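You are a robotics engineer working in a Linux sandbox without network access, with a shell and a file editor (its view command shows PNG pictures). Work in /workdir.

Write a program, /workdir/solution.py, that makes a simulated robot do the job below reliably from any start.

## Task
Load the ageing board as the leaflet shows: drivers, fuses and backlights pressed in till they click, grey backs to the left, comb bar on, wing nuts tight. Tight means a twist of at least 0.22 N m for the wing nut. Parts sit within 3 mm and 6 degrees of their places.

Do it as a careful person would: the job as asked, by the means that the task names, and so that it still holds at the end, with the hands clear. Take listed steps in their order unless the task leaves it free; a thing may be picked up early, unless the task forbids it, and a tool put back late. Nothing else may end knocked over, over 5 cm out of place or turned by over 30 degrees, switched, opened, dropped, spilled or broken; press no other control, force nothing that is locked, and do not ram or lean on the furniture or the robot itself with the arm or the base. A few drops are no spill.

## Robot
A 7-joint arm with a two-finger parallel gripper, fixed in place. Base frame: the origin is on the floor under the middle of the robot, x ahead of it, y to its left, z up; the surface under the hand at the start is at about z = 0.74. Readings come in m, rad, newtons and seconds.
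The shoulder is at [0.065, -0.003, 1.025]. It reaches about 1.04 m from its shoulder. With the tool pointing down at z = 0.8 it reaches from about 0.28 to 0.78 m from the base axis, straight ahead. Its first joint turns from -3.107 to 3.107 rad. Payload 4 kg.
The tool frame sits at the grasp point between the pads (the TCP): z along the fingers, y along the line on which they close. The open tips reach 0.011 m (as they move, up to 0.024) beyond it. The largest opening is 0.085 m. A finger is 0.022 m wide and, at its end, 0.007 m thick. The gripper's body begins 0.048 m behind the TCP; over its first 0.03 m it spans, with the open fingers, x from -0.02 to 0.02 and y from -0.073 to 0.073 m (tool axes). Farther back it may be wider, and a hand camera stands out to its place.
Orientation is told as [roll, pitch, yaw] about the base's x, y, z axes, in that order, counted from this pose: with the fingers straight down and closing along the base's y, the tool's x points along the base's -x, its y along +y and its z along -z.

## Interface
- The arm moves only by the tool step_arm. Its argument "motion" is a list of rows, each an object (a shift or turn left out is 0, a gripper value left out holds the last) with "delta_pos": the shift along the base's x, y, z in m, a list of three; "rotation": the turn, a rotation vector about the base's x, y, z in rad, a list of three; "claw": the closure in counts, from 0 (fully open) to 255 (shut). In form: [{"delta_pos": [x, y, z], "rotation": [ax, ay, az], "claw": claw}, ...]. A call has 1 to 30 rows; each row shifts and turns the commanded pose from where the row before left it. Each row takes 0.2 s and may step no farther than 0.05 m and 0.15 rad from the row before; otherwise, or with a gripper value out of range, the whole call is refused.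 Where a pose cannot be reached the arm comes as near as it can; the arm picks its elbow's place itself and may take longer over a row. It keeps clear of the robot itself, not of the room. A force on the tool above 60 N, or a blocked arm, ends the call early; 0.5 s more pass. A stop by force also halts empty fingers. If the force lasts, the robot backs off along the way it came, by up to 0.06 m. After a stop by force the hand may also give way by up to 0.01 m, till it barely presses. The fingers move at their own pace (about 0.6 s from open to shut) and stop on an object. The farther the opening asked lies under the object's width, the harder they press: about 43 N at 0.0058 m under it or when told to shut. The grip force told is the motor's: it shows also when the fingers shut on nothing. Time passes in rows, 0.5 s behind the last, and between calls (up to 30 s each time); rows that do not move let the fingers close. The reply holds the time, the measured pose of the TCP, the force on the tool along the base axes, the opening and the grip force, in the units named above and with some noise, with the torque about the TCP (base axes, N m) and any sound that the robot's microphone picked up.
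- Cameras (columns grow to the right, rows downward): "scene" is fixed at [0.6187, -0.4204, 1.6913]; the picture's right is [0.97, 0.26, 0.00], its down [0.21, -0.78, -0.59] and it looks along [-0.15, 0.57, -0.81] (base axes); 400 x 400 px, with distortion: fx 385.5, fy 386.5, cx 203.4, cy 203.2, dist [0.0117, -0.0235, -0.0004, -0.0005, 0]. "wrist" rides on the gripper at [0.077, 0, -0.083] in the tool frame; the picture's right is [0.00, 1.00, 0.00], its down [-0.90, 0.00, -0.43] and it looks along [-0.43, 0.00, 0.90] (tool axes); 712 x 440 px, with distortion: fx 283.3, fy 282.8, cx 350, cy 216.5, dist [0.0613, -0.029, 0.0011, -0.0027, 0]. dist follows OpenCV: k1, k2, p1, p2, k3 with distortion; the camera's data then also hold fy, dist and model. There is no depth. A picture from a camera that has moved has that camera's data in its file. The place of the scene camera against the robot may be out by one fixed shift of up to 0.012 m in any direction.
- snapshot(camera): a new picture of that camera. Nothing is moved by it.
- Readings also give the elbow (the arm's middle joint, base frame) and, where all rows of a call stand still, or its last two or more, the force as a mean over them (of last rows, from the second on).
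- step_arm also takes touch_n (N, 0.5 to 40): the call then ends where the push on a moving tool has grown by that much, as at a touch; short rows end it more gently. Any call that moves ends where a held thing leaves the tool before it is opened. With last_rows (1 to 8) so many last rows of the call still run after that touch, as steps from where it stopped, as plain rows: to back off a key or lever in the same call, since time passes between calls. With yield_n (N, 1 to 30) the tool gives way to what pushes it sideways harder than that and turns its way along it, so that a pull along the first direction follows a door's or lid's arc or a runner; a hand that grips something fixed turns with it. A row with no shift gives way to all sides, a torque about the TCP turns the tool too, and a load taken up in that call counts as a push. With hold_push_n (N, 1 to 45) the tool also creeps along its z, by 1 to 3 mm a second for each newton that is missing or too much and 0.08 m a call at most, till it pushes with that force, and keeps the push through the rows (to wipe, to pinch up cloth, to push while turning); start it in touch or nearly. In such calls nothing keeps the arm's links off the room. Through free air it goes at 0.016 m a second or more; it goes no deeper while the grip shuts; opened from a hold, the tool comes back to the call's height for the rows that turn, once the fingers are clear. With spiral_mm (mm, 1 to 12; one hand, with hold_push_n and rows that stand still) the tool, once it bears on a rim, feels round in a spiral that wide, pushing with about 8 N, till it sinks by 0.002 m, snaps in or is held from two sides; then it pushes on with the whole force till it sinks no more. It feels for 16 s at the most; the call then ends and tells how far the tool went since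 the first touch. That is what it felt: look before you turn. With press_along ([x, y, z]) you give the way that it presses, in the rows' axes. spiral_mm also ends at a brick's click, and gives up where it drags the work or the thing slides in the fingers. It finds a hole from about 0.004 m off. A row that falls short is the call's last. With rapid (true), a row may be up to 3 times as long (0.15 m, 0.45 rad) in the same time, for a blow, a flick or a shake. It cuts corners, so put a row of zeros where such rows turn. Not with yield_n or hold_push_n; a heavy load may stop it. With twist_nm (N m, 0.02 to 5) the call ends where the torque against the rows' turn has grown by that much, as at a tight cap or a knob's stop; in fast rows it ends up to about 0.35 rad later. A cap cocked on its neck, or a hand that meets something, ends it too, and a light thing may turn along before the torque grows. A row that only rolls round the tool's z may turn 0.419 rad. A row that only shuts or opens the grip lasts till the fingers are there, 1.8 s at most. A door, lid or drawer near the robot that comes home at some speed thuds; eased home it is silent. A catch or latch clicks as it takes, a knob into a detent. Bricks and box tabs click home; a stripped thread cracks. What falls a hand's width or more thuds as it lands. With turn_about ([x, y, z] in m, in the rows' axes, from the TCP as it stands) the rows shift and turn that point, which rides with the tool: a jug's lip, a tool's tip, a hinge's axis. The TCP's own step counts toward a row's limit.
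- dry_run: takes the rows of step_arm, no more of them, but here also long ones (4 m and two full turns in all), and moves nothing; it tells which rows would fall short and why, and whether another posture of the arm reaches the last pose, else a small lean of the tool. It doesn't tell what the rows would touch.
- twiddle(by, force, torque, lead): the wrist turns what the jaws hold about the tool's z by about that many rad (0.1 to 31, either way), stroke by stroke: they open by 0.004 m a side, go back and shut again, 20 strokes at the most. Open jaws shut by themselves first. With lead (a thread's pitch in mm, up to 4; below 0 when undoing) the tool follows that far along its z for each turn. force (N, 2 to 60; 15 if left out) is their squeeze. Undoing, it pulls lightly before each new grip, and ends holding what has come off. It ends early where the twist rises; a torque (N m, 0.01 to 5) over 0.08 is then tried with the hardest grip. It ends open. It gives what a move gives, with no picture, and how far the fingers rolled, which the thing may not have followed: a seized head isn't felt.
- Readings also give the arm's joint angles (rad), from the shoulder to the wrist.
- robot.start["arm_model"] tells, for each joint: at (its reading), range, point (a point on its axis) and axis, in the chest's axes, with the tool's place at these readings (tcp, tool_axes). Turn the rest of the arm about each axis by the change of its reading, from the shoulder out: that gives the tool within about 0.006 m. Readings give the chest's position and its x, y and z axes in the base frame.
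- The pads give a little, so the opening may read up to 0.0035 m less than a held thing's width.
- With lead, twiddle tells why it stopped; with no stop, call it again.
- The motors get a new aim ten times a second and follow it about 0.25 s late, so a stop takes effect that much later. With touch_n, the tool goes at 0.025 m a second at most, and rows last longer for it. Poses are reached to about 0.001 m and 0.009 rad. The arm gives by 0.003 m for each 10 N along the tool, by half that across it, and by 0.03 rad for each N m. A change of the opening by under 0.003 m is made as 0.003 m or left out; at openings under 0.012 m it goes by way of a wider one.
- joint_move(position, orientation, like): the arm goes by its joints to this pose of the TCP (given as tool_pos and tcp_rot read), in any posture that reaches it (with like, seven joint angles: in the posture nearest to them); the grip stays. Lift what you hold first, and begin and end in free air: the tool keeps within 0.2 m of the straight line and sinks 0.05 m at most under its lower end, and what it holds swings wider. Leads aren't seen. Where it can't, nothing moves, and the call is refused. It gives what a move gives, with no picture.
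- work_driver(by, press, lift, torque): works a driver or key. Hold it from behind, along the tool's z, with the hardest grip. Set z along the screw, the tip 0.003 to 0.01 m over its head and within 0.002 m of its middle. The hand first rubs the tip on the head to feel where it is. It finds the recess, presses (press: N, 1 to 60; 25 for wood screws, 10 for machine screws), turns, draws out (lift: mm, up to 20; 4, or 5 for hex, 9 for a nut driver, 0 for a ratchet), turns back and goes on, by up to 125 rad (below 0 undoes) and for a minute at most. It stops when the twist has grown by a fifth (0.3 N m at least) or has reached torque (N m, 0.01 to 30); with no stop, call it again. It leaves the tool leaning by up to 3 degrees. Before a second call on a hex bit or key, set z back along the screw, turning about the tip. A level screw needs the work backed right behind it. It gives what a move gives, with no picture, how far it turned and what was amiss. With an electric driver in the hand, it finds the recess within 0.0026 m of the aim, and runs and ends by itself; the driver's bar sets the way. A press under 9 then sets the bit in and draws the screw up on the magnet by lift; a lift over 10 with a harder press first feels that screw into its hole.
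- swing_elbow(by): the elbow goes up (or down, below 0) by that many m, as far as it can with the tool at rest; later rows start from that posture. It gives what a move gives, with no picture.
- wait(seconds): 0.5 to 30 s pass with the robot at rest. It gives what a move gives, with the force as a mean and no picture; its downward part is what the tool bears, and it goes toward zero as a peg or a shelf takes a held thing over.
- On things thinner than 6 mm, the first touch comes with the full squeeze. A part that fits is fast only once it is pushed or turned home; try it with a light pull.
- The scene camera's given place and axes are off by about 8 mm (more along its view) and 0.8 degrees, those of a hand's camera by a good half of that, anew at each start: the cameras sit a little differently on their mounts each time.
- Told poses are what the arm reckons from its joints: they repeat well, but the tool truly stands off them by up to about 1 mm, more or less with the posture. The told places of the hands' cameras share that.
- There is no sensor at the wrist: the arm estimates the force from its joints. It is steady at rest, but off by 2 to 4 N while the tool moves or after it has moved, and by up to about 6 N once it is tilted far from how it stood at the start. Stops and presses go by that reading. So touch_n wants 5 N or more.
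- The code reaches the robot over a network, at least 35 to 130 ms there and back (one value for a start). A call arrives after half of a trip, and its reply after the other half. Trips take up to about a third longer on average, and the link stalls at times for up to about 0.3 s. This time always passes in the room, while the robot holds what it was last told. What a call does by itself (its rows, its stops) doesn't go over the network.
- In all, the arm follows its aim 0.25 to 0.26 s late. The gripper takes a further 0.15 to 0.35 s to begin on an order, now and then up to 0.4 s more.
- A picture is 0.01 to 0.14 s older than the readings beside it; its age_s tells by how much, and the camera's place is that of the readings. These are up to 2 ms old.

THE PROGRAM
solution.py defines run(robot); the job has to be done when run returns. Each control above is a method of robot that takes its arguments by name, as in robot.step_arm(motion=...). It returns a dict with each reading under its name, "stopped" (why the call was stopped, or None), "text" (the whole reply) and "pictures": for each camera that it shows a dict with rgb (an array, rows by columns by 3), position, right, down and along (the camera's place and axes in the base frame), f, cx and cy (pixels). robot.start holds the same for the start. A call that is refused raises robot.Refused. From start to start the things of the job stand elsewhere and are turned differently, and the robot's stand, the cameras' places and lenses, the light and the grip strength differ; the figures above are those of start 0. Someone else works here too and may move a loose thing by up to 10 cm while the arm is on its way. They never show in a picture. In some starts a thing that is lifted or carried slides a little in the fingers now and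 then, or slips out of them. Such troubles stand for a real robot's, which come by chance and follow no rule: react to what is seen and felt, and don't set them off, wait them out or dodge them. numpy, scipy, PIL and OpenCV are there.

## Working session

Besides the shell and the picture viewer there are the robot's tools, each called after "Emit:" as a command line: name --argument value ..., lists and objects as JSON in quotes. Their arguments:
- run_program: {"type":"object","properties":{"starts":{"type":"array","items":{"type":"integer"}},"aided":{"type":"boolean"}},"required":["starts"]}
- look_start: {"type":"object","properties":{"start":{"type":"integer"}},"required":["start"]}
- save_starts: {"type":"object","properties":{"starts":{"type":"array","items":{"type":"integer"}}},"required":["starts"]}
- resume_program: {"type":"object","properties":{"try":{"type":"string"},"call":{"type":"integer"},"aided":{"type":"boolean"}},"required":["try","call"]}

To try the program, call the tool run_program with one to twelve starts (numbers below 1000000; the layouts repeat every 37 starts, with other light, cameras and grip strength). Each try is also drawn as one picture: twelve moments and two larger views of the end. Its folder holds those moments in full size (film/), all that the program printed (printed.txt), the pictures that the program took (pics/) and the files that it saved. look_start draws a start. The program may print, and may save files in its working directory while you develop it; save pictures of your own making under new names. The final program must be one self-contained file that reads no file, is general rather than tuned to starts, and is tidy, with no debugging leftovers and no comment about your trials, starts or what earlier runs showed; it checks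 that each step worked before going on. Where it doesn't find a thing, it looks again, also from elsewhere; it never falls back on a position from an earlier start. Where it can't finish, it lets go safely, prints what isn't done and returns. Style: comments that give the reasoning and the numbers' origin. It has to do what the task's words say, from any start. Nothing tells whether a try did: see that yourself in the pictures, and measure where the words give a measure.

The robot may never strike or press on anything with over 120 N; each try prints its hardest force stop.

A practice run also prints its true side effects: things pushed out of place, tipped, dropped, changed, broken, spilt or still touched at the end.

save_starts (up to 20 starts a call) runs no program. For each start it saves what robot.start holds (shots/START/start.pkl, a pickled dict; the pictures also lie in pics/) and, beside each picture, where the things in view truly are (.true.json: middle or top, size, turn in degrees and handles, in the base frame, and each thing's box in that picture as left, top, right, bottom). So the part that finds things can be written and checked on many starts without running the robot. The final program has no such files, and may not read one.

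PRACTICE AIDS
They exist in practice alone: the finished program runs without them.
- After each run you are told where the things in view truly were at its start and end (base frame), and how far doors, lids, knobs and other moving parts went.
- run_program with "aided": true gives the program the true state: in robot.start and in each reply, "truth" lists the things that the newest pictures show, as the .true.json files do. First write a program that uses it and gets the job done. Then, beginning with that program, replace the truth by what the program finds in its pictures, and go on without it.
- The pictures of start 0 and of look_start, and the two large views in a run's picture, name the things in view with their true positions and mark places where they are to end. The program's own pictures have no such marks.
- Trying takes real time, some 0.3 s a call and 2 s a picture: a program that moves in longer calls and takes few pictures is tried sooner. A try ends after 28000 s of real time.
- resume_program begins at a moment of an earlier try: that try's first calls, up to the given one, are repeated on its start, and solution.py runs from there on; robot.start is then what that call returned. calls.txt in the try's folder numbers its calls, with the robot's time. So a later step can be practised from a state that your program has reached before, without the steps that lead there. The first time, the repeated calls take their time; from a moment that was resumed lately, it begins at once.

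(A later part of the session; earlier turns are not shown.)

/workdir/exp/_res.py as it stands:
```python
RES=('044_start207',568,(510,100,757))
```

Emit:
run_program --starts '[24,25,26,27,28,29,30,31,32,33,34,35]'

```text
start 24: the program ran to its end; ended at 2144 s after 1018 calls; force stops 0; side effects: none; picture: runs/055_start24/film.png
truly, at the start (base frame, m): blue comb bar middle [0.333, 0.163, 0.747], turned 131.0 degrees; silver spacer tube middle [0.79, 0.062, 0.785], turned -45.0 degrees; silver spacer tube middle [0.846, 0.005, 0.785], turned -45.0 degrees; white plug-in backlight middle [0.317, 0.418, 0.786], turned -45.0 degrees; white plug-in backlight middle [0.326, 0.515, 0.786], turned -45.0 degrees; white plug-in backlight middle [0.312, 0.317, 0.786], turned -45.0 degrees; green plug-in backlight middle [0.22, 0.409, 0.786], turned -45.0 degrees; green plug-in backlight middle [0.418, 0.423, 0.786], turned -45.0 degrees; green plug-in backlight middle [0.271, 0.464, 0.786], turned -45.0 degrees; orange plug-in backlight middle [0.372, 0.469, 0.786], turned -45.0 degrees; orange plug-in backlight middle [0.365, 0.37, 0.786], turned -45.0 degrees; orange plug-in backlight middle [0.266, 0.363, 0.786], turned -45.0 degrees; green driver block middle [0.52, 0.085, 0.747], turned -63.0 degrees; orange driver block middle [0.686, -0.065, 0.751], turned 56.0 degrees; white driver block middle [0.648, -0.156, 0.747], turned -112.0 degrees; purple fuse middle [0.703, -0.004, 0.757], turned -45.0 degrees
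truly, at the end (base frame, m): blue comb bar middle [0.572, 0.217, 0.851], turned 135.0 degrees; silver spacer tube middle [0.473, 0.317, 0.803], turned -45.0 degrees; silver spacer tube middle [0.671, 0.119, 0.803], turned 45.0 degrees; white plug-in backlight middle [0.516, 0.273, 0.806], turned -45.0 degrees; white plug-in backlight middle [0.534, 0.254, 0.807], turned -45.0 degrees; white plug-in backlight middle [0.497, 0.291, 0.806], turned -45.0 degrees; green plug-in backlight middle [0.571, 0.217, 0.806], turned -45.0 degrees; green plug-in backlight middle [0.553, 0.236, 0.806], turned -45.0 degrees; green plug-in backlight middle [0.59, 0.199, 0.807], turned -45.0 degrees; orange plug-in backlight middle [0.645, 0.144, 0.807], turned -45.0 degrees; orange plug-in backlight middle [0.608, 0.181, 0.807], turned -45.0 degrees; orange plug-in backlight middle [0.626, 0.162, 0.806], turned -45.0 degrees; green driver block middle [0.52, 0.19, 0.779], turned -45.0 degrees; orange driver block middle [0.575, 0.135, 0.779], turned -45.0 degrees; white driver block middle [0.465, 0.245, 0.779], turned 135.0 degrees; purple fuse middle [0.49, 0.22, 0.776], turned -45.0 degrees
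At the white driver: a move was stopped: stopped in row 14: the held thing left the tool; the commanded pose is now the measured one.
At the green backlight 2: a move was stopped: stopped in row 4: the held thing left the tool; the commanded pose is now the measured one.
At the green backlight 2: a move was stopped: stopped in row 5: the held thing left the tool; the commanded pose is now the measured one.
At the left wing nut: a move was stopped: stopped in row 3: the held thing left the tool; the commanded pose is now the measured one.
At the left wing nut: the wing nut is not in the fingers as it should be.
The board is loaded.

start 25: the program ran to its end; ended at 2502 s after 1157 calls; force stops 0; side effects: none; picture: runs/055_start25/film.png
truly, at the start (base frame, m): blue comb bar middle [0.306, 0.013, 0.747], turned 97.0 degrees; silver spacer tube middle [0.552, -0.365, 0.785], turned -90.0 degrees; silver spacer tube middle [0.552, -0.445, 0.785], turned -90.0 degrees; white plug-in backlight middle [0.47, 0.221, 0.786], turned -90.0 degrees; white plug-in backlight middle [0.545, 0.284, 0.786], turned -90.0 degrees; white plug-in backlight middle [0.395, 0.154, 0.786], turned -90.0 degrees; green plug-in backlight middle [0.395, 0.284, 0.786], turned -90.0 degrees; green plug-in backlight middle [0.545, 0.154, 0.786], turned -90.0 degrees; green plug-in backlight middle [0.47, 0.286, 0.786], turned -90.0 degrees; orange plug-in backlight middle [0.545, 0.219, 0.786], turned -90.0 degrees; orange plug-in backlight middle [0.47, 0.154, 0.786], turned -90.0 degrees; orange plug-in backlight middle [0.395, 0.219, 0.786], turned -90.0 degrees; green driver block middle [0.337, -0.214, 0.747], turned 67.0 degrees; orange driver block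 middle [0.59, -0.236, 0.747], turned 86.0 degrees; white driver block middle [0.31, -0.423, 0.747], turned -165.0 degrees; purple fuse middle [0.445, -0.35, 0.757], turned -90.0 degrees
truly, at the end (base frame, m): blue comb bar middle [0.508, -0.101, 0.851], turned -90.0 degrees; silver spacer tube middle [0.508, 0.041, 0.803], turned -90.0 degrees; silver spacer tube middle [0.508, -0.239, 0.803], turned -120.0 degrees; white plug-in backlight middle [0.507, -0.022, 0.806], turned -90.0 degrees; white plug-in backlight middle [0.508, -0.048, 0.806], turned -90.0 degrees; white plug-in backlight middle [0.508, 0.004, 0.807], turned -90.0 degrees; green plug-in backlight middle [0.508, -0.1, 0.806], turned -90.0 degrees; green plug-in backlight middle [0.507, -0.074, 0.806], turned -90.0 degrees; green plug-in backlight middle [0.507, -0.126, 0.806], turned -90.0 degrees; orange plug-in backlight middle [0.507, -0.204, 0.806], turned -90.0 degrees; orange plug-in backlight middle [0.507, -0.152, 0.806], turned -90.0 degrees; orange plug-in backlight middle [0.508, -0.178, 0.807], turned -90.0 degrees; green driver block middle [0.452, -0.083, 0.779], turned -90.0 degrees; orange driver block middle [0.452, -0.161, 0.779], turned -90.0 degrees; white driver block middle [0.452, -0.005, 0.779], turned -90.0 degrees; purple fuse middle [0.452, -0.041, 0.775], turned -90.0 degrees
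At the orange driver: a move was stopped: stopped in row 9: the held thing left the tool; the commanded pose is now the measured one.
At the green backlight 3: a move was stopped: stopped in row 4: the held thing left the tool; the commanded pose is now the measured one.
At the left wing nut: the wing nut is not in the fingers as it should be.
At the left wing nut: the wing nut is not in the fingers as it should be.
At the right wing nut: a move was stopped: stopped in row 6: the held thing left the tool; the commanded pose is now the measured one.
At the right wing nut: the wing nut is not in the fingers as it should be.
At the right wing nut: the wing nut is not in the fingers as it should be.
At the right wing nut: the wing nut is not in the fingers as it should be.
At the right wing nut: a move was stopped: stopped in row 4: the held thing left the tool; the commanded pose is now the measured one.
At the right wing nut: the wing nut is not in the fingers as it should be.
The board is loaded.

start 26: the program ran to its end; ended at 1896 s after 926 calls; force stops 0; side effects: none; picture: runs/055_start26/film.png
truly, at the start (base frame, m): blue comb bar middle [0.353, 0.206, 0.747], turned -45.0 degrees; silver spacer tube middle [0.754, 0.168, 0.785], turned -45.0 degrees; silver spacer tube middle [0.811, 0.111, 0.785], turned -45.0 degrees; white plug-in backlight middle [0.282, 0.524, 0.786], turned -45.0 degrees; white plug-in backlight middle [0.291, 0.621, 0.786], turned -45.0 degrees; white plug-in backlight middle [0.277, 0.423, 0.786], turned -45.0 degrees; green plug-in backlight middle [0.185, 0.515, 0.786], turned -45.0 degrees; green plug-in backlight middle [0.383, 0.529, 0.786], turned -45.0 degrees; green plug-in backlight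 middle [0.236, 0.57, 0.786], turned -45.0 degrees; orange plug-in backlight middle [0.337, 0.575, 0.786], turned -45.0 degrees; orange plug-in backlight middle [0.33, 0.476, 0.786], turned -45.0 degrees; orange plug-in backlight middle [0.231, 0.469, 0.786], turned -45.0 degrees; green driver block middle [0.418, 0.237, 0.747], turned -96.0 degrees; orange driver block middle [0.79, 0.241, 0.747], turned -92.0 degrees; white driver block middle [0.856, 0.29, 0.747], turned -128.0 degrees; purple fuse middle [0.668, 0.102, 0.757], turned -45.0 degrees
truly, at the end (base frame, m): blue comb bar middle [0.536, 0.324, 0.851], turned -45.0 degrees; silver spacer tube middle [0.437, 0.423, 0.803], turned 112.0 degrees; silver spacer tube middle [0.634, 0.225, 0.803], turned -75.0 degrees; white plug-in backlight middle [0.481, 0.379, 0.806], turned -45.0 degrees; white plug-in backlight middle [0.498, 0.36, 0.806], turned -45.0 degrees; white plug-in backlight middle [0.463, 0.398, 0.806], turned -45.0 degrees; green plug-in backlight middle [0.535, 0.323, 0.806], turned -45.0 degrees; green plug-in backlight middle [0.518, 0.342, 0.806], turned -45.0 degrees; green plug-in backlight middle [0.554, 0.305, 0.806], turned -45.0 degrees; orange plug-in backlight middle [0.609, 0.25, 0.806], turned -45.0 degrees; orange plug-in backlight middle [0.573, 0.287, 0.807], turned -45.0 degrees; orange plug-in backlight middle [0.591, 0.269, 0.806], turned -45.0 degrees; green driver block middle [0.484, 0.296, 0.779], turned -45.0 degrees; orange driver block middle [0.54, 0.241, 0.779], turned -45.0 degrees; white driver block middle [0.429, 0.351, 0.779], turned -45.0 degrees; purple fuse middle [0.454, 0.326, 0.775], turned -45.0 degrees
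At the green driver: a move was stopped: stopped in row 14: the held thing left the tool; the commanded pose is now the measured one.
At the left spacer tube: the spacer tube is not where it was.
The board is loaded.

start 27: the program ran to its end; ended at 2963 s after 940 calls; force stops 0; side effects: none; picture: runs/055_start27/film.png
truly, at the start (base frame, m): blue comb bar middle [0.428, 0.229, 0.747], turned -49.0 degrees; silver spacer tube middle [0.79, 0.203, 0.785], turned -45.0 degrees; silver spacer tube middle [0.846, 0.146, 0.785], turned -45.0 degrees; white plug-in backlight middle [0.317, 0.559, 0.786], turned -45.0 degrees; white plug-in backlight middle [0.326, 0.657, 0.786], turned -45.0 degrees; white plug-in backlight middle [0.312, 0.459, 0.786], turned -45.0 degrees; green plug-in backlight middle [0.22, 0.551, 0.786], turned -45.0 degrees; green plug-in backlight middle [0.418, 0.565, 0.786], turned -45.0 degrees; green plug-in backlight middle [0.271, 0.605, 0.786], turned -45.0 degrees; orange plug-in backlight middle [0.372, 0.611, 0.786], turned -45.0 degrees; orange plug-in backlight middle [0.365, 0.512, 0.786], turned -45.0 degrees; orange plug-in backlight middle [0.266, 0.505, 0.786], turned -45.0 degrees; green driver block middle [0.528, 0.236, 0.747], turned 159.0 degrees; orange driver block middle [0.575, 0.103, 0.747], turned -99.0 degrees; white driver block middle [0.949, 0.212, 0.747], turned 65.0 degrees; purple fuse middle [0.703, 0.138, 0.757], turned -45.0 degrees
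truly, at the end (base frame, m): blue comb bar middle [0.428, 0.229, 0.747], turned -49.0 degrees; silver spacer tube middle [0.79, 0.203, 0.785], turned -45.0 degrees; silver spacer tube middle [0.846, 0.146, 0.785], turned -45.0 degrees; white plug-in backlight middle [0.317, 0.559, 0.786], turned -45.0 degrees; white plug-in backlight middle [0.326, 0.657, 0.786], turned -45.0 degrees; white plug-in backlight middle [0.312, 0.459, 0.786], turned -45.0 degrees; green plug-in backlight middle [0.22, 0.551, 0.786], turned -45.0 degrees; green plug-in backlight middle [0.418, 0.565, 0.786], turned -45.0 degrees; green plug-in backlight middle [0.271, 0.605, 0.786], turned -45.0 degrees; orange plug-in backlight middle [0.372, 0.611, 0.786], turned -45.0 degrees; orange plug-in backlight middle [0.365, 0.512, 0.786], turned -45.0 degrees; orange plug-in backlight middle [0.266, 0.505, 0.786], turned -45.0 degrees; green driver block middle [0.52, 0.332, 0.779], turned 135.0 degrees; orange driver block middle [0.575, 0.276, 0.779], turned -45.0 degrees; white driver block middle [0.949, 0.212, 0.747], turned 65.0 degrees; purple fuse middle [0.703, 0.138, 0.757], turned -45.0 degrees
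Stopped: the white driver could not be fitted.
Not done: white driver, fuse of the white zone, fuse of the green zone, fuse of the orange zone, white backlight 1, white backlight 2, white backlight 3, green backlight 1, green backlight 2, green backlight 3, orange backlight 1, orange backlight 2, orange backlight 3, left spacer tube, right spacer tube, comb bar, left wing nut, right wing nut

start 28: the program ran to its end; ended at 1771 s after 878 calls; force stops 0; side effects: none; picture: runs/055_start28/film.png
truly, at the start (base frame, m): blue comb bar middle [0.444, 0.162, 0.747], turned -69.0 degrees; silver spacer tube middle [0.79, 0.132, 0.785], turned -45.0 degrees; silver spacer tube middle [0.846, 0.076, 0.785], turned -45.0 degrees; white plug-in backlight middle [0.317, 0.489, 0.786], turned -45.0 degrees; white plug-in backlight middle [0.326, 0.586, 0.786], turned -45.0 degrees; white plug-in backlight middle [0.312, 0.388, 0.786], turned -45.0 degrees; green plug-in backlight middle [0.418, 0.494, 0.786], turned -45.0 degrees; green plug-in backlight middle [0.271, 0.535, 0.786], turned -45.0 degrees; orange plug-in backlight middle [0.372, 0.54, 0.786], turned -45.0 degrees; orange plug-in backlight middle [0.365, 0.441, 0.786], turned -45.0 degrees; orange plug-in backlight middle [0.266, 0.434, 0.786], turned -45.0 degrees; green driver block middle [0.773, 0.213, 0.747], turned 122.0 degrees; orange driver block middle [0.724, 0.184, 0.747], turned 51.0 degrees; white driver block middle [0.681, -0.025, 0.75], turned -109.0 degrees; purple fuse middle [0.703, 0.067, 0.757], turned -45.0 degrees; purple fuse middle [0.742, 0.028, 0.757], turned -45.0 degrees
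truly, at the end (base frame, m): blue comb bar middle [0.572, 0.288, 0.851], turned 135.0 degrees; silver spacer tube middle [0.472, 0.388, 0.803], turned 68.0 degrees; silver spacer tube middle [0.67, 0.19, 0.803], turned -105.0 degrees; white plug-in backlight middle [0.516, 0.343, 0.806], turned -45.0 degrees; white plug-in backlight middle [0.534, 0.325, 0.806], turned -45.0 degrees; white plug-in backlight middle [0.498, 0.362, 0.806], turned -45.0 degrees; green plug-in backlight middle [0.571, 0.288, 0.807], turned -45.0 degrees; green plug-in backlight middle [0.553, 0.306, 0.806], turned -45.0 degrees; green plug-in backlight middle [0.589, 0.269, 0.806], turned -45.0 degrees; orange plug-in backlight middle [0.644, 0.214, 0.806], turned -45.0 degrees; orange plug-in backlight middle [0.608, 0.251, 0.806], turned -45.0 degrees; orange plug-in backlight middle [0.626, 0.233, 0.806], turned -45.0 degrees; green driver block middle [0.52, 0.261, 0.779], turned -45.0 degrees; orange driver block middle [0.575, 0.206, 0.779], turned -45.0 degrees; white driver block middle [0.465, 0.316, 0.779], turned 135.0 degrees; purple fuse middle [0.49, 0.291, 0.775], turned -45.0 degrees
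The board is loaded.

start 29: the program ran to its end; ended at 1946 s after 954 calls; force stops 0; side effects: none; picture: runs/055_start29/film.png
truly, at the start (base frame, m): blue comb bar middle [0.444, 0.157, 0.747], turned -57.0 degrees; silver spacer tube middle [0.719, 0.203, 0.785], turned -45.0 degrees; silver spacer tube middle [0.776, 0.146, 0.785], turned -45.0 degrees; white plug-in backlight middle [0.247, 0.559, 0.786], turned -45.0 degrees; white plug-in backlight middle [0.255, 0.657, 0.786], turned -45.0 degrees; white plug-in backlight middle [0.241, 0.459, 0.786], turned -45.0 degrees; green plug-in backlight middle [0.149, 0.551, 0.786], turned -45.0 degrees; green plug-in backlight middle [0.347, 0.565, 0.786], turned -45.0 degrees; green plug-in backlight middle [0.201, 0.605, 0.786], turned -45.0 degrees; orange plug-in backlight middle [0.301, 0.611, 0.786], turned -45.0 degrees; orange plug-in backlight middle [0.294, 0.512, 0.786], turned -45.0 degrees; orange plug-in backlight middle [0.195, 0.505, 0.786], turned -45.0 degrees; green driver block middle [0.692, 0.132, 0.753], turned -45.0 degrees; orange driver block middle [0.619, 0.358, 0.747], turned 34.0 degrees; white driver block middle [0.759, 0.225, 0.749], turned -109.0 degrees; purple fuse middle [0.633, 0.138, 0.757], turned -45.0 degrees
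truly, at the end (base frame, m): blue comb bar middle [0.501, 0.359, 0.851], turned -45.0 degrees; silver spacer tube middle [0.402, 0.459, 0.803], turned -67.0 degrees; silver spacer tube middle [0.6, 0.26, 0.803], turned -75.0 degrees; white plug-in backlight middle [0.445, 0.414, 0.806], turned -45.0 degrees; white plug-in backlight middle [0.464, 0.396, 0.806], turned -45.0 degrees; white plug-in backlight middle [0.427, 0.433, 0.806], turned -45.0 degrees; green plug-in backlight middle [0.5, 0.359, 0.807], turned -45.0 degrees; green plug-in backlight middle [0.482, 0.377, 0.806], turned -45.0 degrees; green plug-in backlight middle [0.519, 0.341, 0.807], turned -45.0 degrees; orange plug-in backlight middle [0.574, 0.286, 0.806], turned -45.0 degrees; orange plug-in backlight middle [0.537, 0.322, 0.806], turned -45.0 degrees; orange plug-in backlight middle [0.556, 0.304, 0.806], turned -45.0 degrees; green driver block middle [0.449, 0.332, 0.779], turned -45.0 degrees; orange driver block middle [0.504, 0.276, 0.779], turned -45.0 degrees; white driver block middle [0.394, 0.387, 0.779], turned -45.0 degrees; purple fuse middle [0.419, 0.361, 0.775], turned 135.0 degrees
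At the left spacer tube: the spacer tube is not where it was.
At the left wing nut: the wing nut is not in the fingers as it should be.
The board is loaded.

start 30: the program ran to its end; ended at 1731 s after 862 calls; force stops 0; side effects: none; picture: runs/055_start30/film.png
truly, at the start (base frame, m): blue comb bar middle [0.39, 0.323, 0.747], turned -55.0 degrees; silver spacer tube middle [0.754, 0.238, 0.785], turned -45.0 degrees; silver spacer tube middle [0.811, 0.182, 0.785], turned -45.0 degrees; white plug-in backlight middle [0.282, 0.595, 0.786], turned -45.0 degrees; white plug-in backlight middle [0.291, 0.692, 0.786], turned -45.0 degrees; white plug-in backlight middle [0.277, 0.494, 0.786], turned -45.0 degrees; green plug-in backlight middle [0.185, 0.586, 0.786], turned -45.0 degrees; green plug-in backlight middle [0.383, 0.6, 0.786], turned -45.0 degrees; green plug-in backlight middle [0.236, 0.641, 0.786], turned -45.0 degrees; orange plug-in backlight middle [0.337, 0.646, 0.786], turned -45.0 degrees; orange plug-in backlight middle [0.33, 0.547, 0.786], turned -45.0 degrees; orange plug-in backlight middle [0.231, 0.54, 0.786], turned -45.0 degrees; green driver block middle [0.593, 0.073, 0.747], turned 133.0 degrees; orange driver block middle [0.719, 0.381, 0.747], turned -128.0 degrees; white driver block middle [0.818, 0.035, 0.747], turned 6.0 degrees; purple fuse middle [0.668, 0.173, 0.757], turned -45.0 degrees
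truly, at the end (base frame, m): blue comb bar middle [0.536, 0.394, 0.851], turned 135.0 degrees; silver spacer tube middle [0.437, 0.493, 0.803], turned -45.0 degrees; silver spacer tube middle [0.635, 0.295, 0.803], turned -45.0 degrees; white plug-in backlight middle [0.481, 0.449, 0.806], turned -45.0 degrees; white plug-in backlight middle [0.499, 0.431, 0.807], turned -45.0 degrees; white plug-in backlight middle [0.462, 0.468, 0.806], turned -45.0 degrees; green plug-in backlight middle [0.536, 0.394, 0.806], turned -45.0 degrees; green plug-in backlight middle [0.517, 0.413, 0.806], turned -45.0 degrees; green plug-in backlight middle [0.554, 0.376, 0.806], turned -45.0 degrees; orange plug-in backlight middle [0.609, 0.321, 0.807], turned -45.0 degrees; orange plug-in backlight middle [0.572, 0.357, 0.806], turned -45.0 degrees; orange plug-in backlight middle [0.591, 0.339, 0.807], turned -45.0 degrees; green driver block middle [0.484, 0.367, 0.779], turned -45.0 degrees; orange driver block middle [0.54, 0.312, 0.779], turned 135.0 degrees; white driver block middle [0.429, 0.422, 0.779], turned 135.0 degrees; purple fuse middle [0.455, 0.397, 0.775], turned 135.0 degrees
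The board is loaded.

start 31: the program ran to its end; ended at 1674 s after 879 calls; force stops 0; side effects: none; picture: runs/055_start31/film.png
truly, at the start (base frame, m): blue comb bar middle [0.313, 0.211, 0.747], turned -45.0 degrees; silver spacer tube middle [0.719, 0.132, 0.785], turned -45.0 degrees; silver spacer tube middle [0.776, 0.076, 0.785], turned -45.0 degrees; white plug-in backlight middle [0.247, 0.489, 0.786], turned -45.0 degrees; white plug-in backlight middle [0.255, 0.586, 0.786], turned -45.0 degrees; white plug-in backlight middle [0.241, 0.388, 0.786], turned -45.0 degrees; green plug-in backlight middle [0.149, 0.48, 0.786], turned -45.0 degrees; green plug-in backlight middle [0.347, 0.494, 0.786], turned -45.0 degrees; green plug-in backlight middle [0.201, 0.535, 0.786], turned -45.0 degrees; orange plug-in backlight middle [0.301, 0.54, 0.786], turned -45.0 degrees; orange plug-in backlight middle [0.294, 0.441, 0.786], turned -45.0 degrees; orange plug-in backlight middle [0.195, 0.434, 0.786], turned -45.0 degrees; green driver block middle [0.818, 0.193, 0.747], turned -69.0 degrees; orange driver block middle [0.635, -0.115, 0.747], turned -175.0 degrees; white driver block middle [0.492, 0.116, 0.747], turned -16.0 degrees; purple fuse middle [0.633, 0.067, 0.757], turned -45.0 degrees
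truly, at the end (base frame, m): blue comb bar middle [0.501, 0.288, 0.851], turned -45.0 degrees; silver spacer tube middle [0.401, 0.387, 0.803], turned -45.0 degrees; silver spacer tube middle [0.6, 0.19, 0.803], turned -75.0 degrees; white plug-in backlight middle [0.445, 0.343, 0.806], turned -45.0 degrees; white plug-in backlight middle [0.464, 0.325, 0.807], turned -45.0 degrees; white plug-in backlight middle [0.427, 0.362, 0.806], turned -45.0 degrees; green plug-in backlight middle [0.5, 0.288, 0.806], turned -45.0 degrees; green plug-in backlight middle [0.482, 0.307, 0.806], turned -45.0 degrees; green plug-in backlight middle [0.519, 0.27, 0.806], turned -45.0 degrees; orange plug-in backlight middle [0.574, 0.215, 0.806], turned -45.0 degrees; orange plug-in backlight middle [0.537, 0.252, 0.807], turned -45.0 degrees; orange plug-in backlight middle [0.556, 0.233, 0.806], turned -45.0 degrees; green driver block middle [0.449, 0.261, 0.779], turned -45.0 degrees; orange driver block middle [0.504, 0.206, 0.779], turned -45.0 degrees; white driver block middle [0.394, 0.316, 0.779], turned -44.0 degrees; purple fuse middle [0.419, 0.291, 0.775], turned -45.0 degrees
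At the right wing nut: a move was stopped: stopped in row 3: the held thing left the tool; the commanded pose is now the measured one.
The board is loaded.

start 32: the program ran to its end; ended at 1524 s after 795 calls; force stops 0; side effects: none; picture: runs/055_start32/film.png
truly, at the start (base frame, m): blue comb bar middle [0.368, -0.009, 0.747], turned -100.0 degrees; silver spacer tube middle [0.552, -0.315, 0.785], turned -90.0 degrees; silver spacer tube middle [0.552, -0.395, 0.785], turned -90.0 degrees; white plug-in backlight middle [0.47, 0.271, 0.786], turned -90.0 degrees; white plug-in backlight middle [0.545, 0.334, 0.786], turned -90.0 degrees; white plug-in backlight middle [0.395, 0.204, 0.786], turned -90.0 degrees; green plug-in backlight middle [0.395, 0.334, 0.786], turned -90.0 degrees; green plug-in backlight middle [0.545, 0.204, 0.786], turned -90.0 degrees; green plug-in backlight middle [0.47, 0.336, 0.786], turned -90.0 degrees; orange plug-in backlight middle [0.545, 0.269, 0.786], turned -90.0 degrees; orange plug-in backlight middle [0.47, 0.204, 0.786], turned -90.0 degrees; orange plug-in backlight middle [0.395, 0.269, 0.786], turned -90.0 degrees; green driver block middle [0.291, -0.254, 0.747], turned -149.0 degrees; orange driver block middle [0.602, -0.138, 0.747], turned 3.0 degrees; white driver block middle [0.366, -0.313, 0.75], turned 154.0 degrees; purple fuse middle [0.445, -0.3, 0.757], turned -90.0 degrees
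truly, at the end (base frame, m): blue comb bar middle [0.508, -0.05, 0.851], turned 90.0 degrees; silver spacer tube middle [0.508, 0.09, 0.803], turned -90.0 degrees; silver spacer tube middle [0.508, -0.19, 0.803], turned -120.0 degrees; white plug-in backlight middle [0.508, 0.028, 0.806], turned -90.0 degrees; white plug-in backlight middle [0.508, 0.002, 0.806], turned -90.0 degrees; white plug-in backlight middle [0.508, 0.054, 0.806], turned -90.0 degrees; green plug-in backlight middle [0.508, -0.05, 0.806], turned -90.0 degrees; green plug-in backlight middle [0.508, -0.024, 0.806], turned -90.0 degrees; green plug-in backlight middle [0.508, -0.076, 0.807], turned -90.0 degrees; orange plug-in backlight middle [0.508, -0.154, 0.806], turned -90.0 degrees; orange plug-in backlight middle [0.508, -0.102, 0.806], turned -90.0 degrees; orange plug-in backlight middle [0.508, -0.128, 0.807], turned -91.0 degrees; green driver block middle [0.452, -0.033, 0.779], turned -90.0 degrees; orange driver block middle [0.452, -0.111, 0.779], turned -90.0 degrees; white driver block middle [0.452, 0.045, 0.779], turned 90.0 degrees; purple fuse middle [0.452, 0.009, 0.775], turned 90.0 degrees
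The board is loaded.

start 33: the program ran to its end; ended at 1750 s after 845 calls; force stops 0; side effects: none; picture: runs/055_start33/film.png
truly, at the start (base frame, m): blue comb bar middle [0.386, 0.269, 0.747], turned -63.0 degrees; silver spacer tube middle [0.754, 0.238, 0.785], turned -45.0 degrees; silver spacer tube middle [0.811, 0.182, 0.785], turned -45.0 degrees; white plug-in backlight middle [0.282, 0.595, 0.786], turned -45.0 degrees; white plug-in backlight middle [0.291, 0.692, 0.786], turned -45.0 degrees; white plug-in backlight middle [0.277, 0.494, 0.786], turned -45.0 degrees; green plug-in backlight middle [0.185, 0.586, 0.786], turned -45.0 degrees; green plug-in backlight middle [0.383, 0.6, 0.786], turned -45.0 degrees; green plug-in backlight middle [0.236, 0.641, 0.786], turned -45.0 degrees; orange plug-in backlight middle [0.337, 0.646, 0.786], turned -45.0 degrees; orange plug-in backlight middle [0.33, 0.547, 0.786], turned -45.0 degrees; orange plug-in backlight middle [0.231, 0.54, 0.786], turned -45.0 degrees; green driver block middle [0.542, 0.163, 0.747], turned -166.0 degrees; orange driver block middle [0.664, 0.017, 0.747], turned -41.0 degrees; white driver block middle [0.587, 0.148, 0.749], turned 59.0 degrees; purple fuse middle [0.668, 0.173, 0.757], turned -45.0 degrees
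truly, at the end (base frame, m): blue comb bar middle [0.536, 0.395, 0.851], turned 135.0 degrees; silver spacer tube middle [0.437, 0.493, 0.803], turned -45.0 degrees; silver spacer tube middle [0.635, 0.296, 0.803], turned -75.0 degrees; white plug-in backlight middle [0.481, 0.45, 0.807], turned -45.0 degrees; white plug-in backlight middle [0.499, 0.432, 0.806], turned -45.0 degrees; white plug-in backlight middle [0.462, 0.468, 0.806], turned -45.0 degrees; green plug-in backlight middle [0.536, 0.394, 0.806], turned -45.0 degrees; green plug-in backlight middle [0.518, 0.413, 0.806], turned -45.0 degrees; green plug-in backlight middle [0.554, 0.376, 0.806], turned -45.0 degrees; orange plug-in backlight middle [0.609, 0.321, 0.806], turned -45.0 degrees; orange plug-in backlight middle [0.573, 0.358, 0.807], turned -45.0 degrees; orange plug-in backlight middle [0.591, 0.339, 0.806], turned -45.0 degrees; green driver block middle [0.484, 0.367, 0.779], turned 135.0 degrees; orange driver block middle [0.54, 0.312, 0.779], turned -45.0 degrees; white driver block middle [0.429, 0.422, 0.779], turned 135.0 degrees; purple fuse middle [0.455, 0.397, 0.775], turned 135.0 degrees
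The board is loaded.

start 34: the program ran to its end; ended at 2694 s after 1212 calls; force stops 0; side effects: none; picture: runs/055_start34/film.png
truly, at the start (base frame, m): blue comb bar middle [0.423, 0.185, 0.747], turned -40.0 degrees; silver spacer tube middle [0.825, 0.097, 0.785], turned -45.0 degrees; silver spacer tube middle [0.882, 0.04, 0.785], turned -45.0 degrees; white plug-in backlight middle [0.353, 0.453, 0.786], turned -45.0 degrees; white plug-in backlight middle [0.361, 0.551, 0.786], turned -45.0 degrees; white plug-in backlight middle [0.347, 0.353, 0.786], turned -45.0 degrees; green plug-in backlight middle [0.255, 0.445, 0.786], turned -45.0 degrees; green plug-in backlight middle [0.453, 0.459, 0.786], turned -45.0 degrees; green plug-in backlight middle [0.307, 0.499, 0.786], turned -45.0 degrees; orange plug-in backlight middle [0.407, 0.505, 0.786], turned -45.0 degrees; orange plug-in backlight middle [0.4, 0.406, 0.786], turned -45.0 degrees; orange plug-in backlight middle [0.301, 0.399, 0.786], turned -45.0 degrees; green driver block middle [0.692, 0.301, 0.747], turned -10.0 degrees; orange driver block middle [0.715, -0.127, 0.747], turned 158.0 degrees; white driver block middle [0.783, 0.199, 0.747], turned -14.0 degrees; purple fuse middle [0.739, 0.032, 0.757], turned -45.0 degrees
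truly, at the end (base frame, m): blue comb bar middle [0.607, 0.254, 0.851], turned -45.0 degrees; silver spacer tube middle [0.508, 0.352, 0.803], turned -15.0 degrees; silver spacer tube middle [0.706, 0.154, 0.803], turned -15.0 degrees; white plug-in backlight middle [0.551, 0.308, 0.806], turned -45.0 degrees; white plug-in backlight middle [0.569, 0.289, 0.806], turned -45.0 degrees; white plug-in backlight middle [0.533, 0.326, 0.806], turned -45.0 degrees; green plug-in backlight middle [0.606, 0.253, 0.806], turned -45.0 degrees; green plug-in backlight middle [0.588, 0.271, 0.806], turned -45.0 degrees; green plug-in backlight middle [0.625, 0.235, 0.806], turned -45.0 degrees; orange plug-in backlight middle [0.68, 0.179, 0.806], turned -45.0 degrees; orange plug-in backlight middle [0.643, 0.216, 0.806], turned -45.0 degrees; orange plug-in backlight middle [0.661, 0.198, 0.806], turned -45.0 degrees; green driver block middle [0.555, 0.226, 0.779], turned -45.0 degrees; orange driver block middle [0.61, 0.17, 0.779], turned -45.0 degrees; white driver block middle [0.5, 0.281, 0.779], turned -45.0 degrees; purple fuse middle [0.58, 0.2, 0.775], turned 135.0 degrees
At the green driver: the driver is not where it was.
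At the fuse of the green zone: a move was stopped: stopped in row 7: the held thing left the tool; the commanded pose is now the measured one.
Stopped: the left wing nut could not be fitted.
Not done: left wing nut

start 35: the program ran to its end; ended at 939 s after 440 calls; force stops 0; side effects: none; picture: runs/055_start35/film.png
truly, at the start (base frame, m): blue comb bar middle [0.258, 0.349, 0.747], turned 126.0 degrees; silver spacer tube middle [0.613, 0.309, 0.785], turned -45.0 degrees; silver spacer tube middle [0.67, 0.252, 0.785], turned -45.0 degrees; white plug-in backlight middle [0.141, 0.665, 0.786], turned -45.0 degrees; white plug-in backlight middle [0.149, 0.763, 0.786], turned -45.0 degrees; white plug-in backlight middle [0.135, 0.565, 0.786], turned -45.0 degrees; green plug-in backlight middle [0.043, 0.657, 0.786], turned -45.0 degrees; green plug-in backlight middle [0.241, 0.671, 0.786], turned -45.0 degrees; green plug-in backlight middle [0.095, 0.711, 0.786], turned -45.0 degrees; orange plug-in backlight middle [0.195, 0.717, 0.786], turned -45.0 degrees; orange plug-in backlight middle [0.188, 0.618, 0.786], turned -45.0 degrees; orange plug-in backlight middle [0.089, 0.611, 0.786], turned -45.0 degrees; green driver block middle [0.717, 0.378, 0.747], turned 3.0 degrees; orange driver block middle [0.375, 0.191, 0.747], turned -85.0 degrees; white driver block middle [0.6, 0.36, 0.751], turned 136.0 degrees; purple fuse middle [0.527, 0.244, 0.757], turned -45.0 degrees
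truly, at the end (base frame, m): blue comb bar middle [0.258, 0.349, 0.747], turned 126.0 degrees; silver spacer tube middle [0.613, 0.309, 0.785], turned -45.0 degrees; silver spacer tube middle [0.67, 0.252, 0.785], turned -45.0 degrees; white plug-in backlight middle [0.338, 0.522, 0.807], turned -45.0 degrees; white plug-in backlight middle [0.149, 0.763, 0.786], turned -45.0 degrees; white plug-in backlight middle [0.321, 0.539, 0.806], turned -45.0 degrees; green plug-in backlight middle [0.043, 0.657, 0.786], turned -45.0 degrees; green plug-in backlight middle [0.241, 0.671, 0.786], turned -45.0 degrees; green plug-in backlight middle [0.464, 0.619, 0.759], turned 136.0 degrees; orange plug-in backlight middle [0.195, 0.717, 0.786], turned -45.0 degrees; orange plug-in backlight middle [0.188, 0.618, 0.786], turned -45.0 degrees; orange plug-in backlight middle [0.089, 0.611, 0.786], turned -45.0 degrees; green driver block middle [0.343, 0.438, 0.779], turned -45.0 degrees; orange driver block middle [0.398, 0.383, 0.779], turned -45.0 degrees; white driver block middle [0.288, 0.493, 0.779], turned -45.0 degrees; purple fuse middle [0.313, 0.467, 0.775], turned 135.0 degrees
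At the white backlight 3: the white backlight 3 does not go in.
At the white backlight 3: there is no clear way for the hand.
At the white backlight 3: there is no clear way for the hand.
At the white backlight 3: there is no clear way for the hand.
At the white backlight 3: there is no clear way for the hand.
At the white backlight 3: there is no clear way for the hand.
At the white backlight 3: there is no clear way for the hand.
At the white backlight 3: there is no clear way for the hand.
At the white backlight 3: there is no clear way for the hand.
At the white backlight 3: there is no clear way for the hand.
At the white backlight 3: there is no clear way for the hand.
At the white backlight 3: there is no clear way for the hand.
At the white backlight 3: there is no clear way for the hand.
At the white backlight 3: there is no clear way for the hand.
At the white backlight 3: there is no clear way for the hand.
At the white backlight 3: there is no clear way for the hand.
At the white backlight 3: there is no clear way for the hand.
At the white backlight 3: there is no clear way for the hand.
At the white backlight 3: there is no clear way for the hand.
At the white backlight 3: there is no clear way for the hand.
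At the white backlight 3: there is no clear way for the hand.
At the white backlight 3: there is no clear way for the hand.
At the white backlight 3: there is no clear way for the hand.
At the white backlight 3: there is no clear way for the hand.
At the white backlight 3: there is no clear way for the hand.
At the white backlight 3: there is no clear way for the hand.
At the white backlight 3: there is no clear way for the hand.
At the white backlight 3: there is no clear way for the hand.
At the white backlight 3: there is no clear way for the hand.
At the white backlight 3: there is no clear way for the hand.
Stopped: there is no clear way for the hand.
Not done: white backlight 3, green backlight 1, green backlight 2, green backlight 3, orange backlight 1, orange backlight 2, orange backlight 3, left spacer tube, right spacer tube, comb bar, left wing nut, right wing nut
```

```bash
cd /workdir; ls; ls runs | tail -15; wc -l src/*.py; cat mk.sh rs.sh
```

```text
__pycache__
dump.py
ev.sh
exp
lg.sh
mk.sh
mv.sh
old
pics
rs.sh
runs
shots
sm.py
solution.py
src
start0
tr.sh
up.py
v
054_start234
054_start235
054_start237
055_start24
055_start25
055_start26
055_start27
055_start28
055_start29
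055_start30
055_start31
055_start32
055_start33
055_start34
055_start35
   203 src/10_geom.py
   188 src/20_fit.py
   272 src/30_arm.py
   190 src/40_things.py
   411 src/50_bench.py
   451 src/60_plan.py
   312 src/70_eyes.py
   410 src/80_job.py
  2437 total
#!/bin/sh
# mk.sh [extra files]: development build with logging
cd /workdir && cat src/*.py exp/dbg.py "$@" > solution.py && python -m pyflakes solution.py 2>/dev/null | head; python -m py_compile solution.py
#!/bin/sh
# rs.sh RUN N [x,y,z of the lost part] [extra files]: build for resuming
cd /workdir; r=$1; n=$2; l=$3; shift; shift; shift
echo "RES=('$r',$n${l:+,($l)})" > exp/_res.py; ./mk.sh exp/_res.py exp/resume.py "$@"
```

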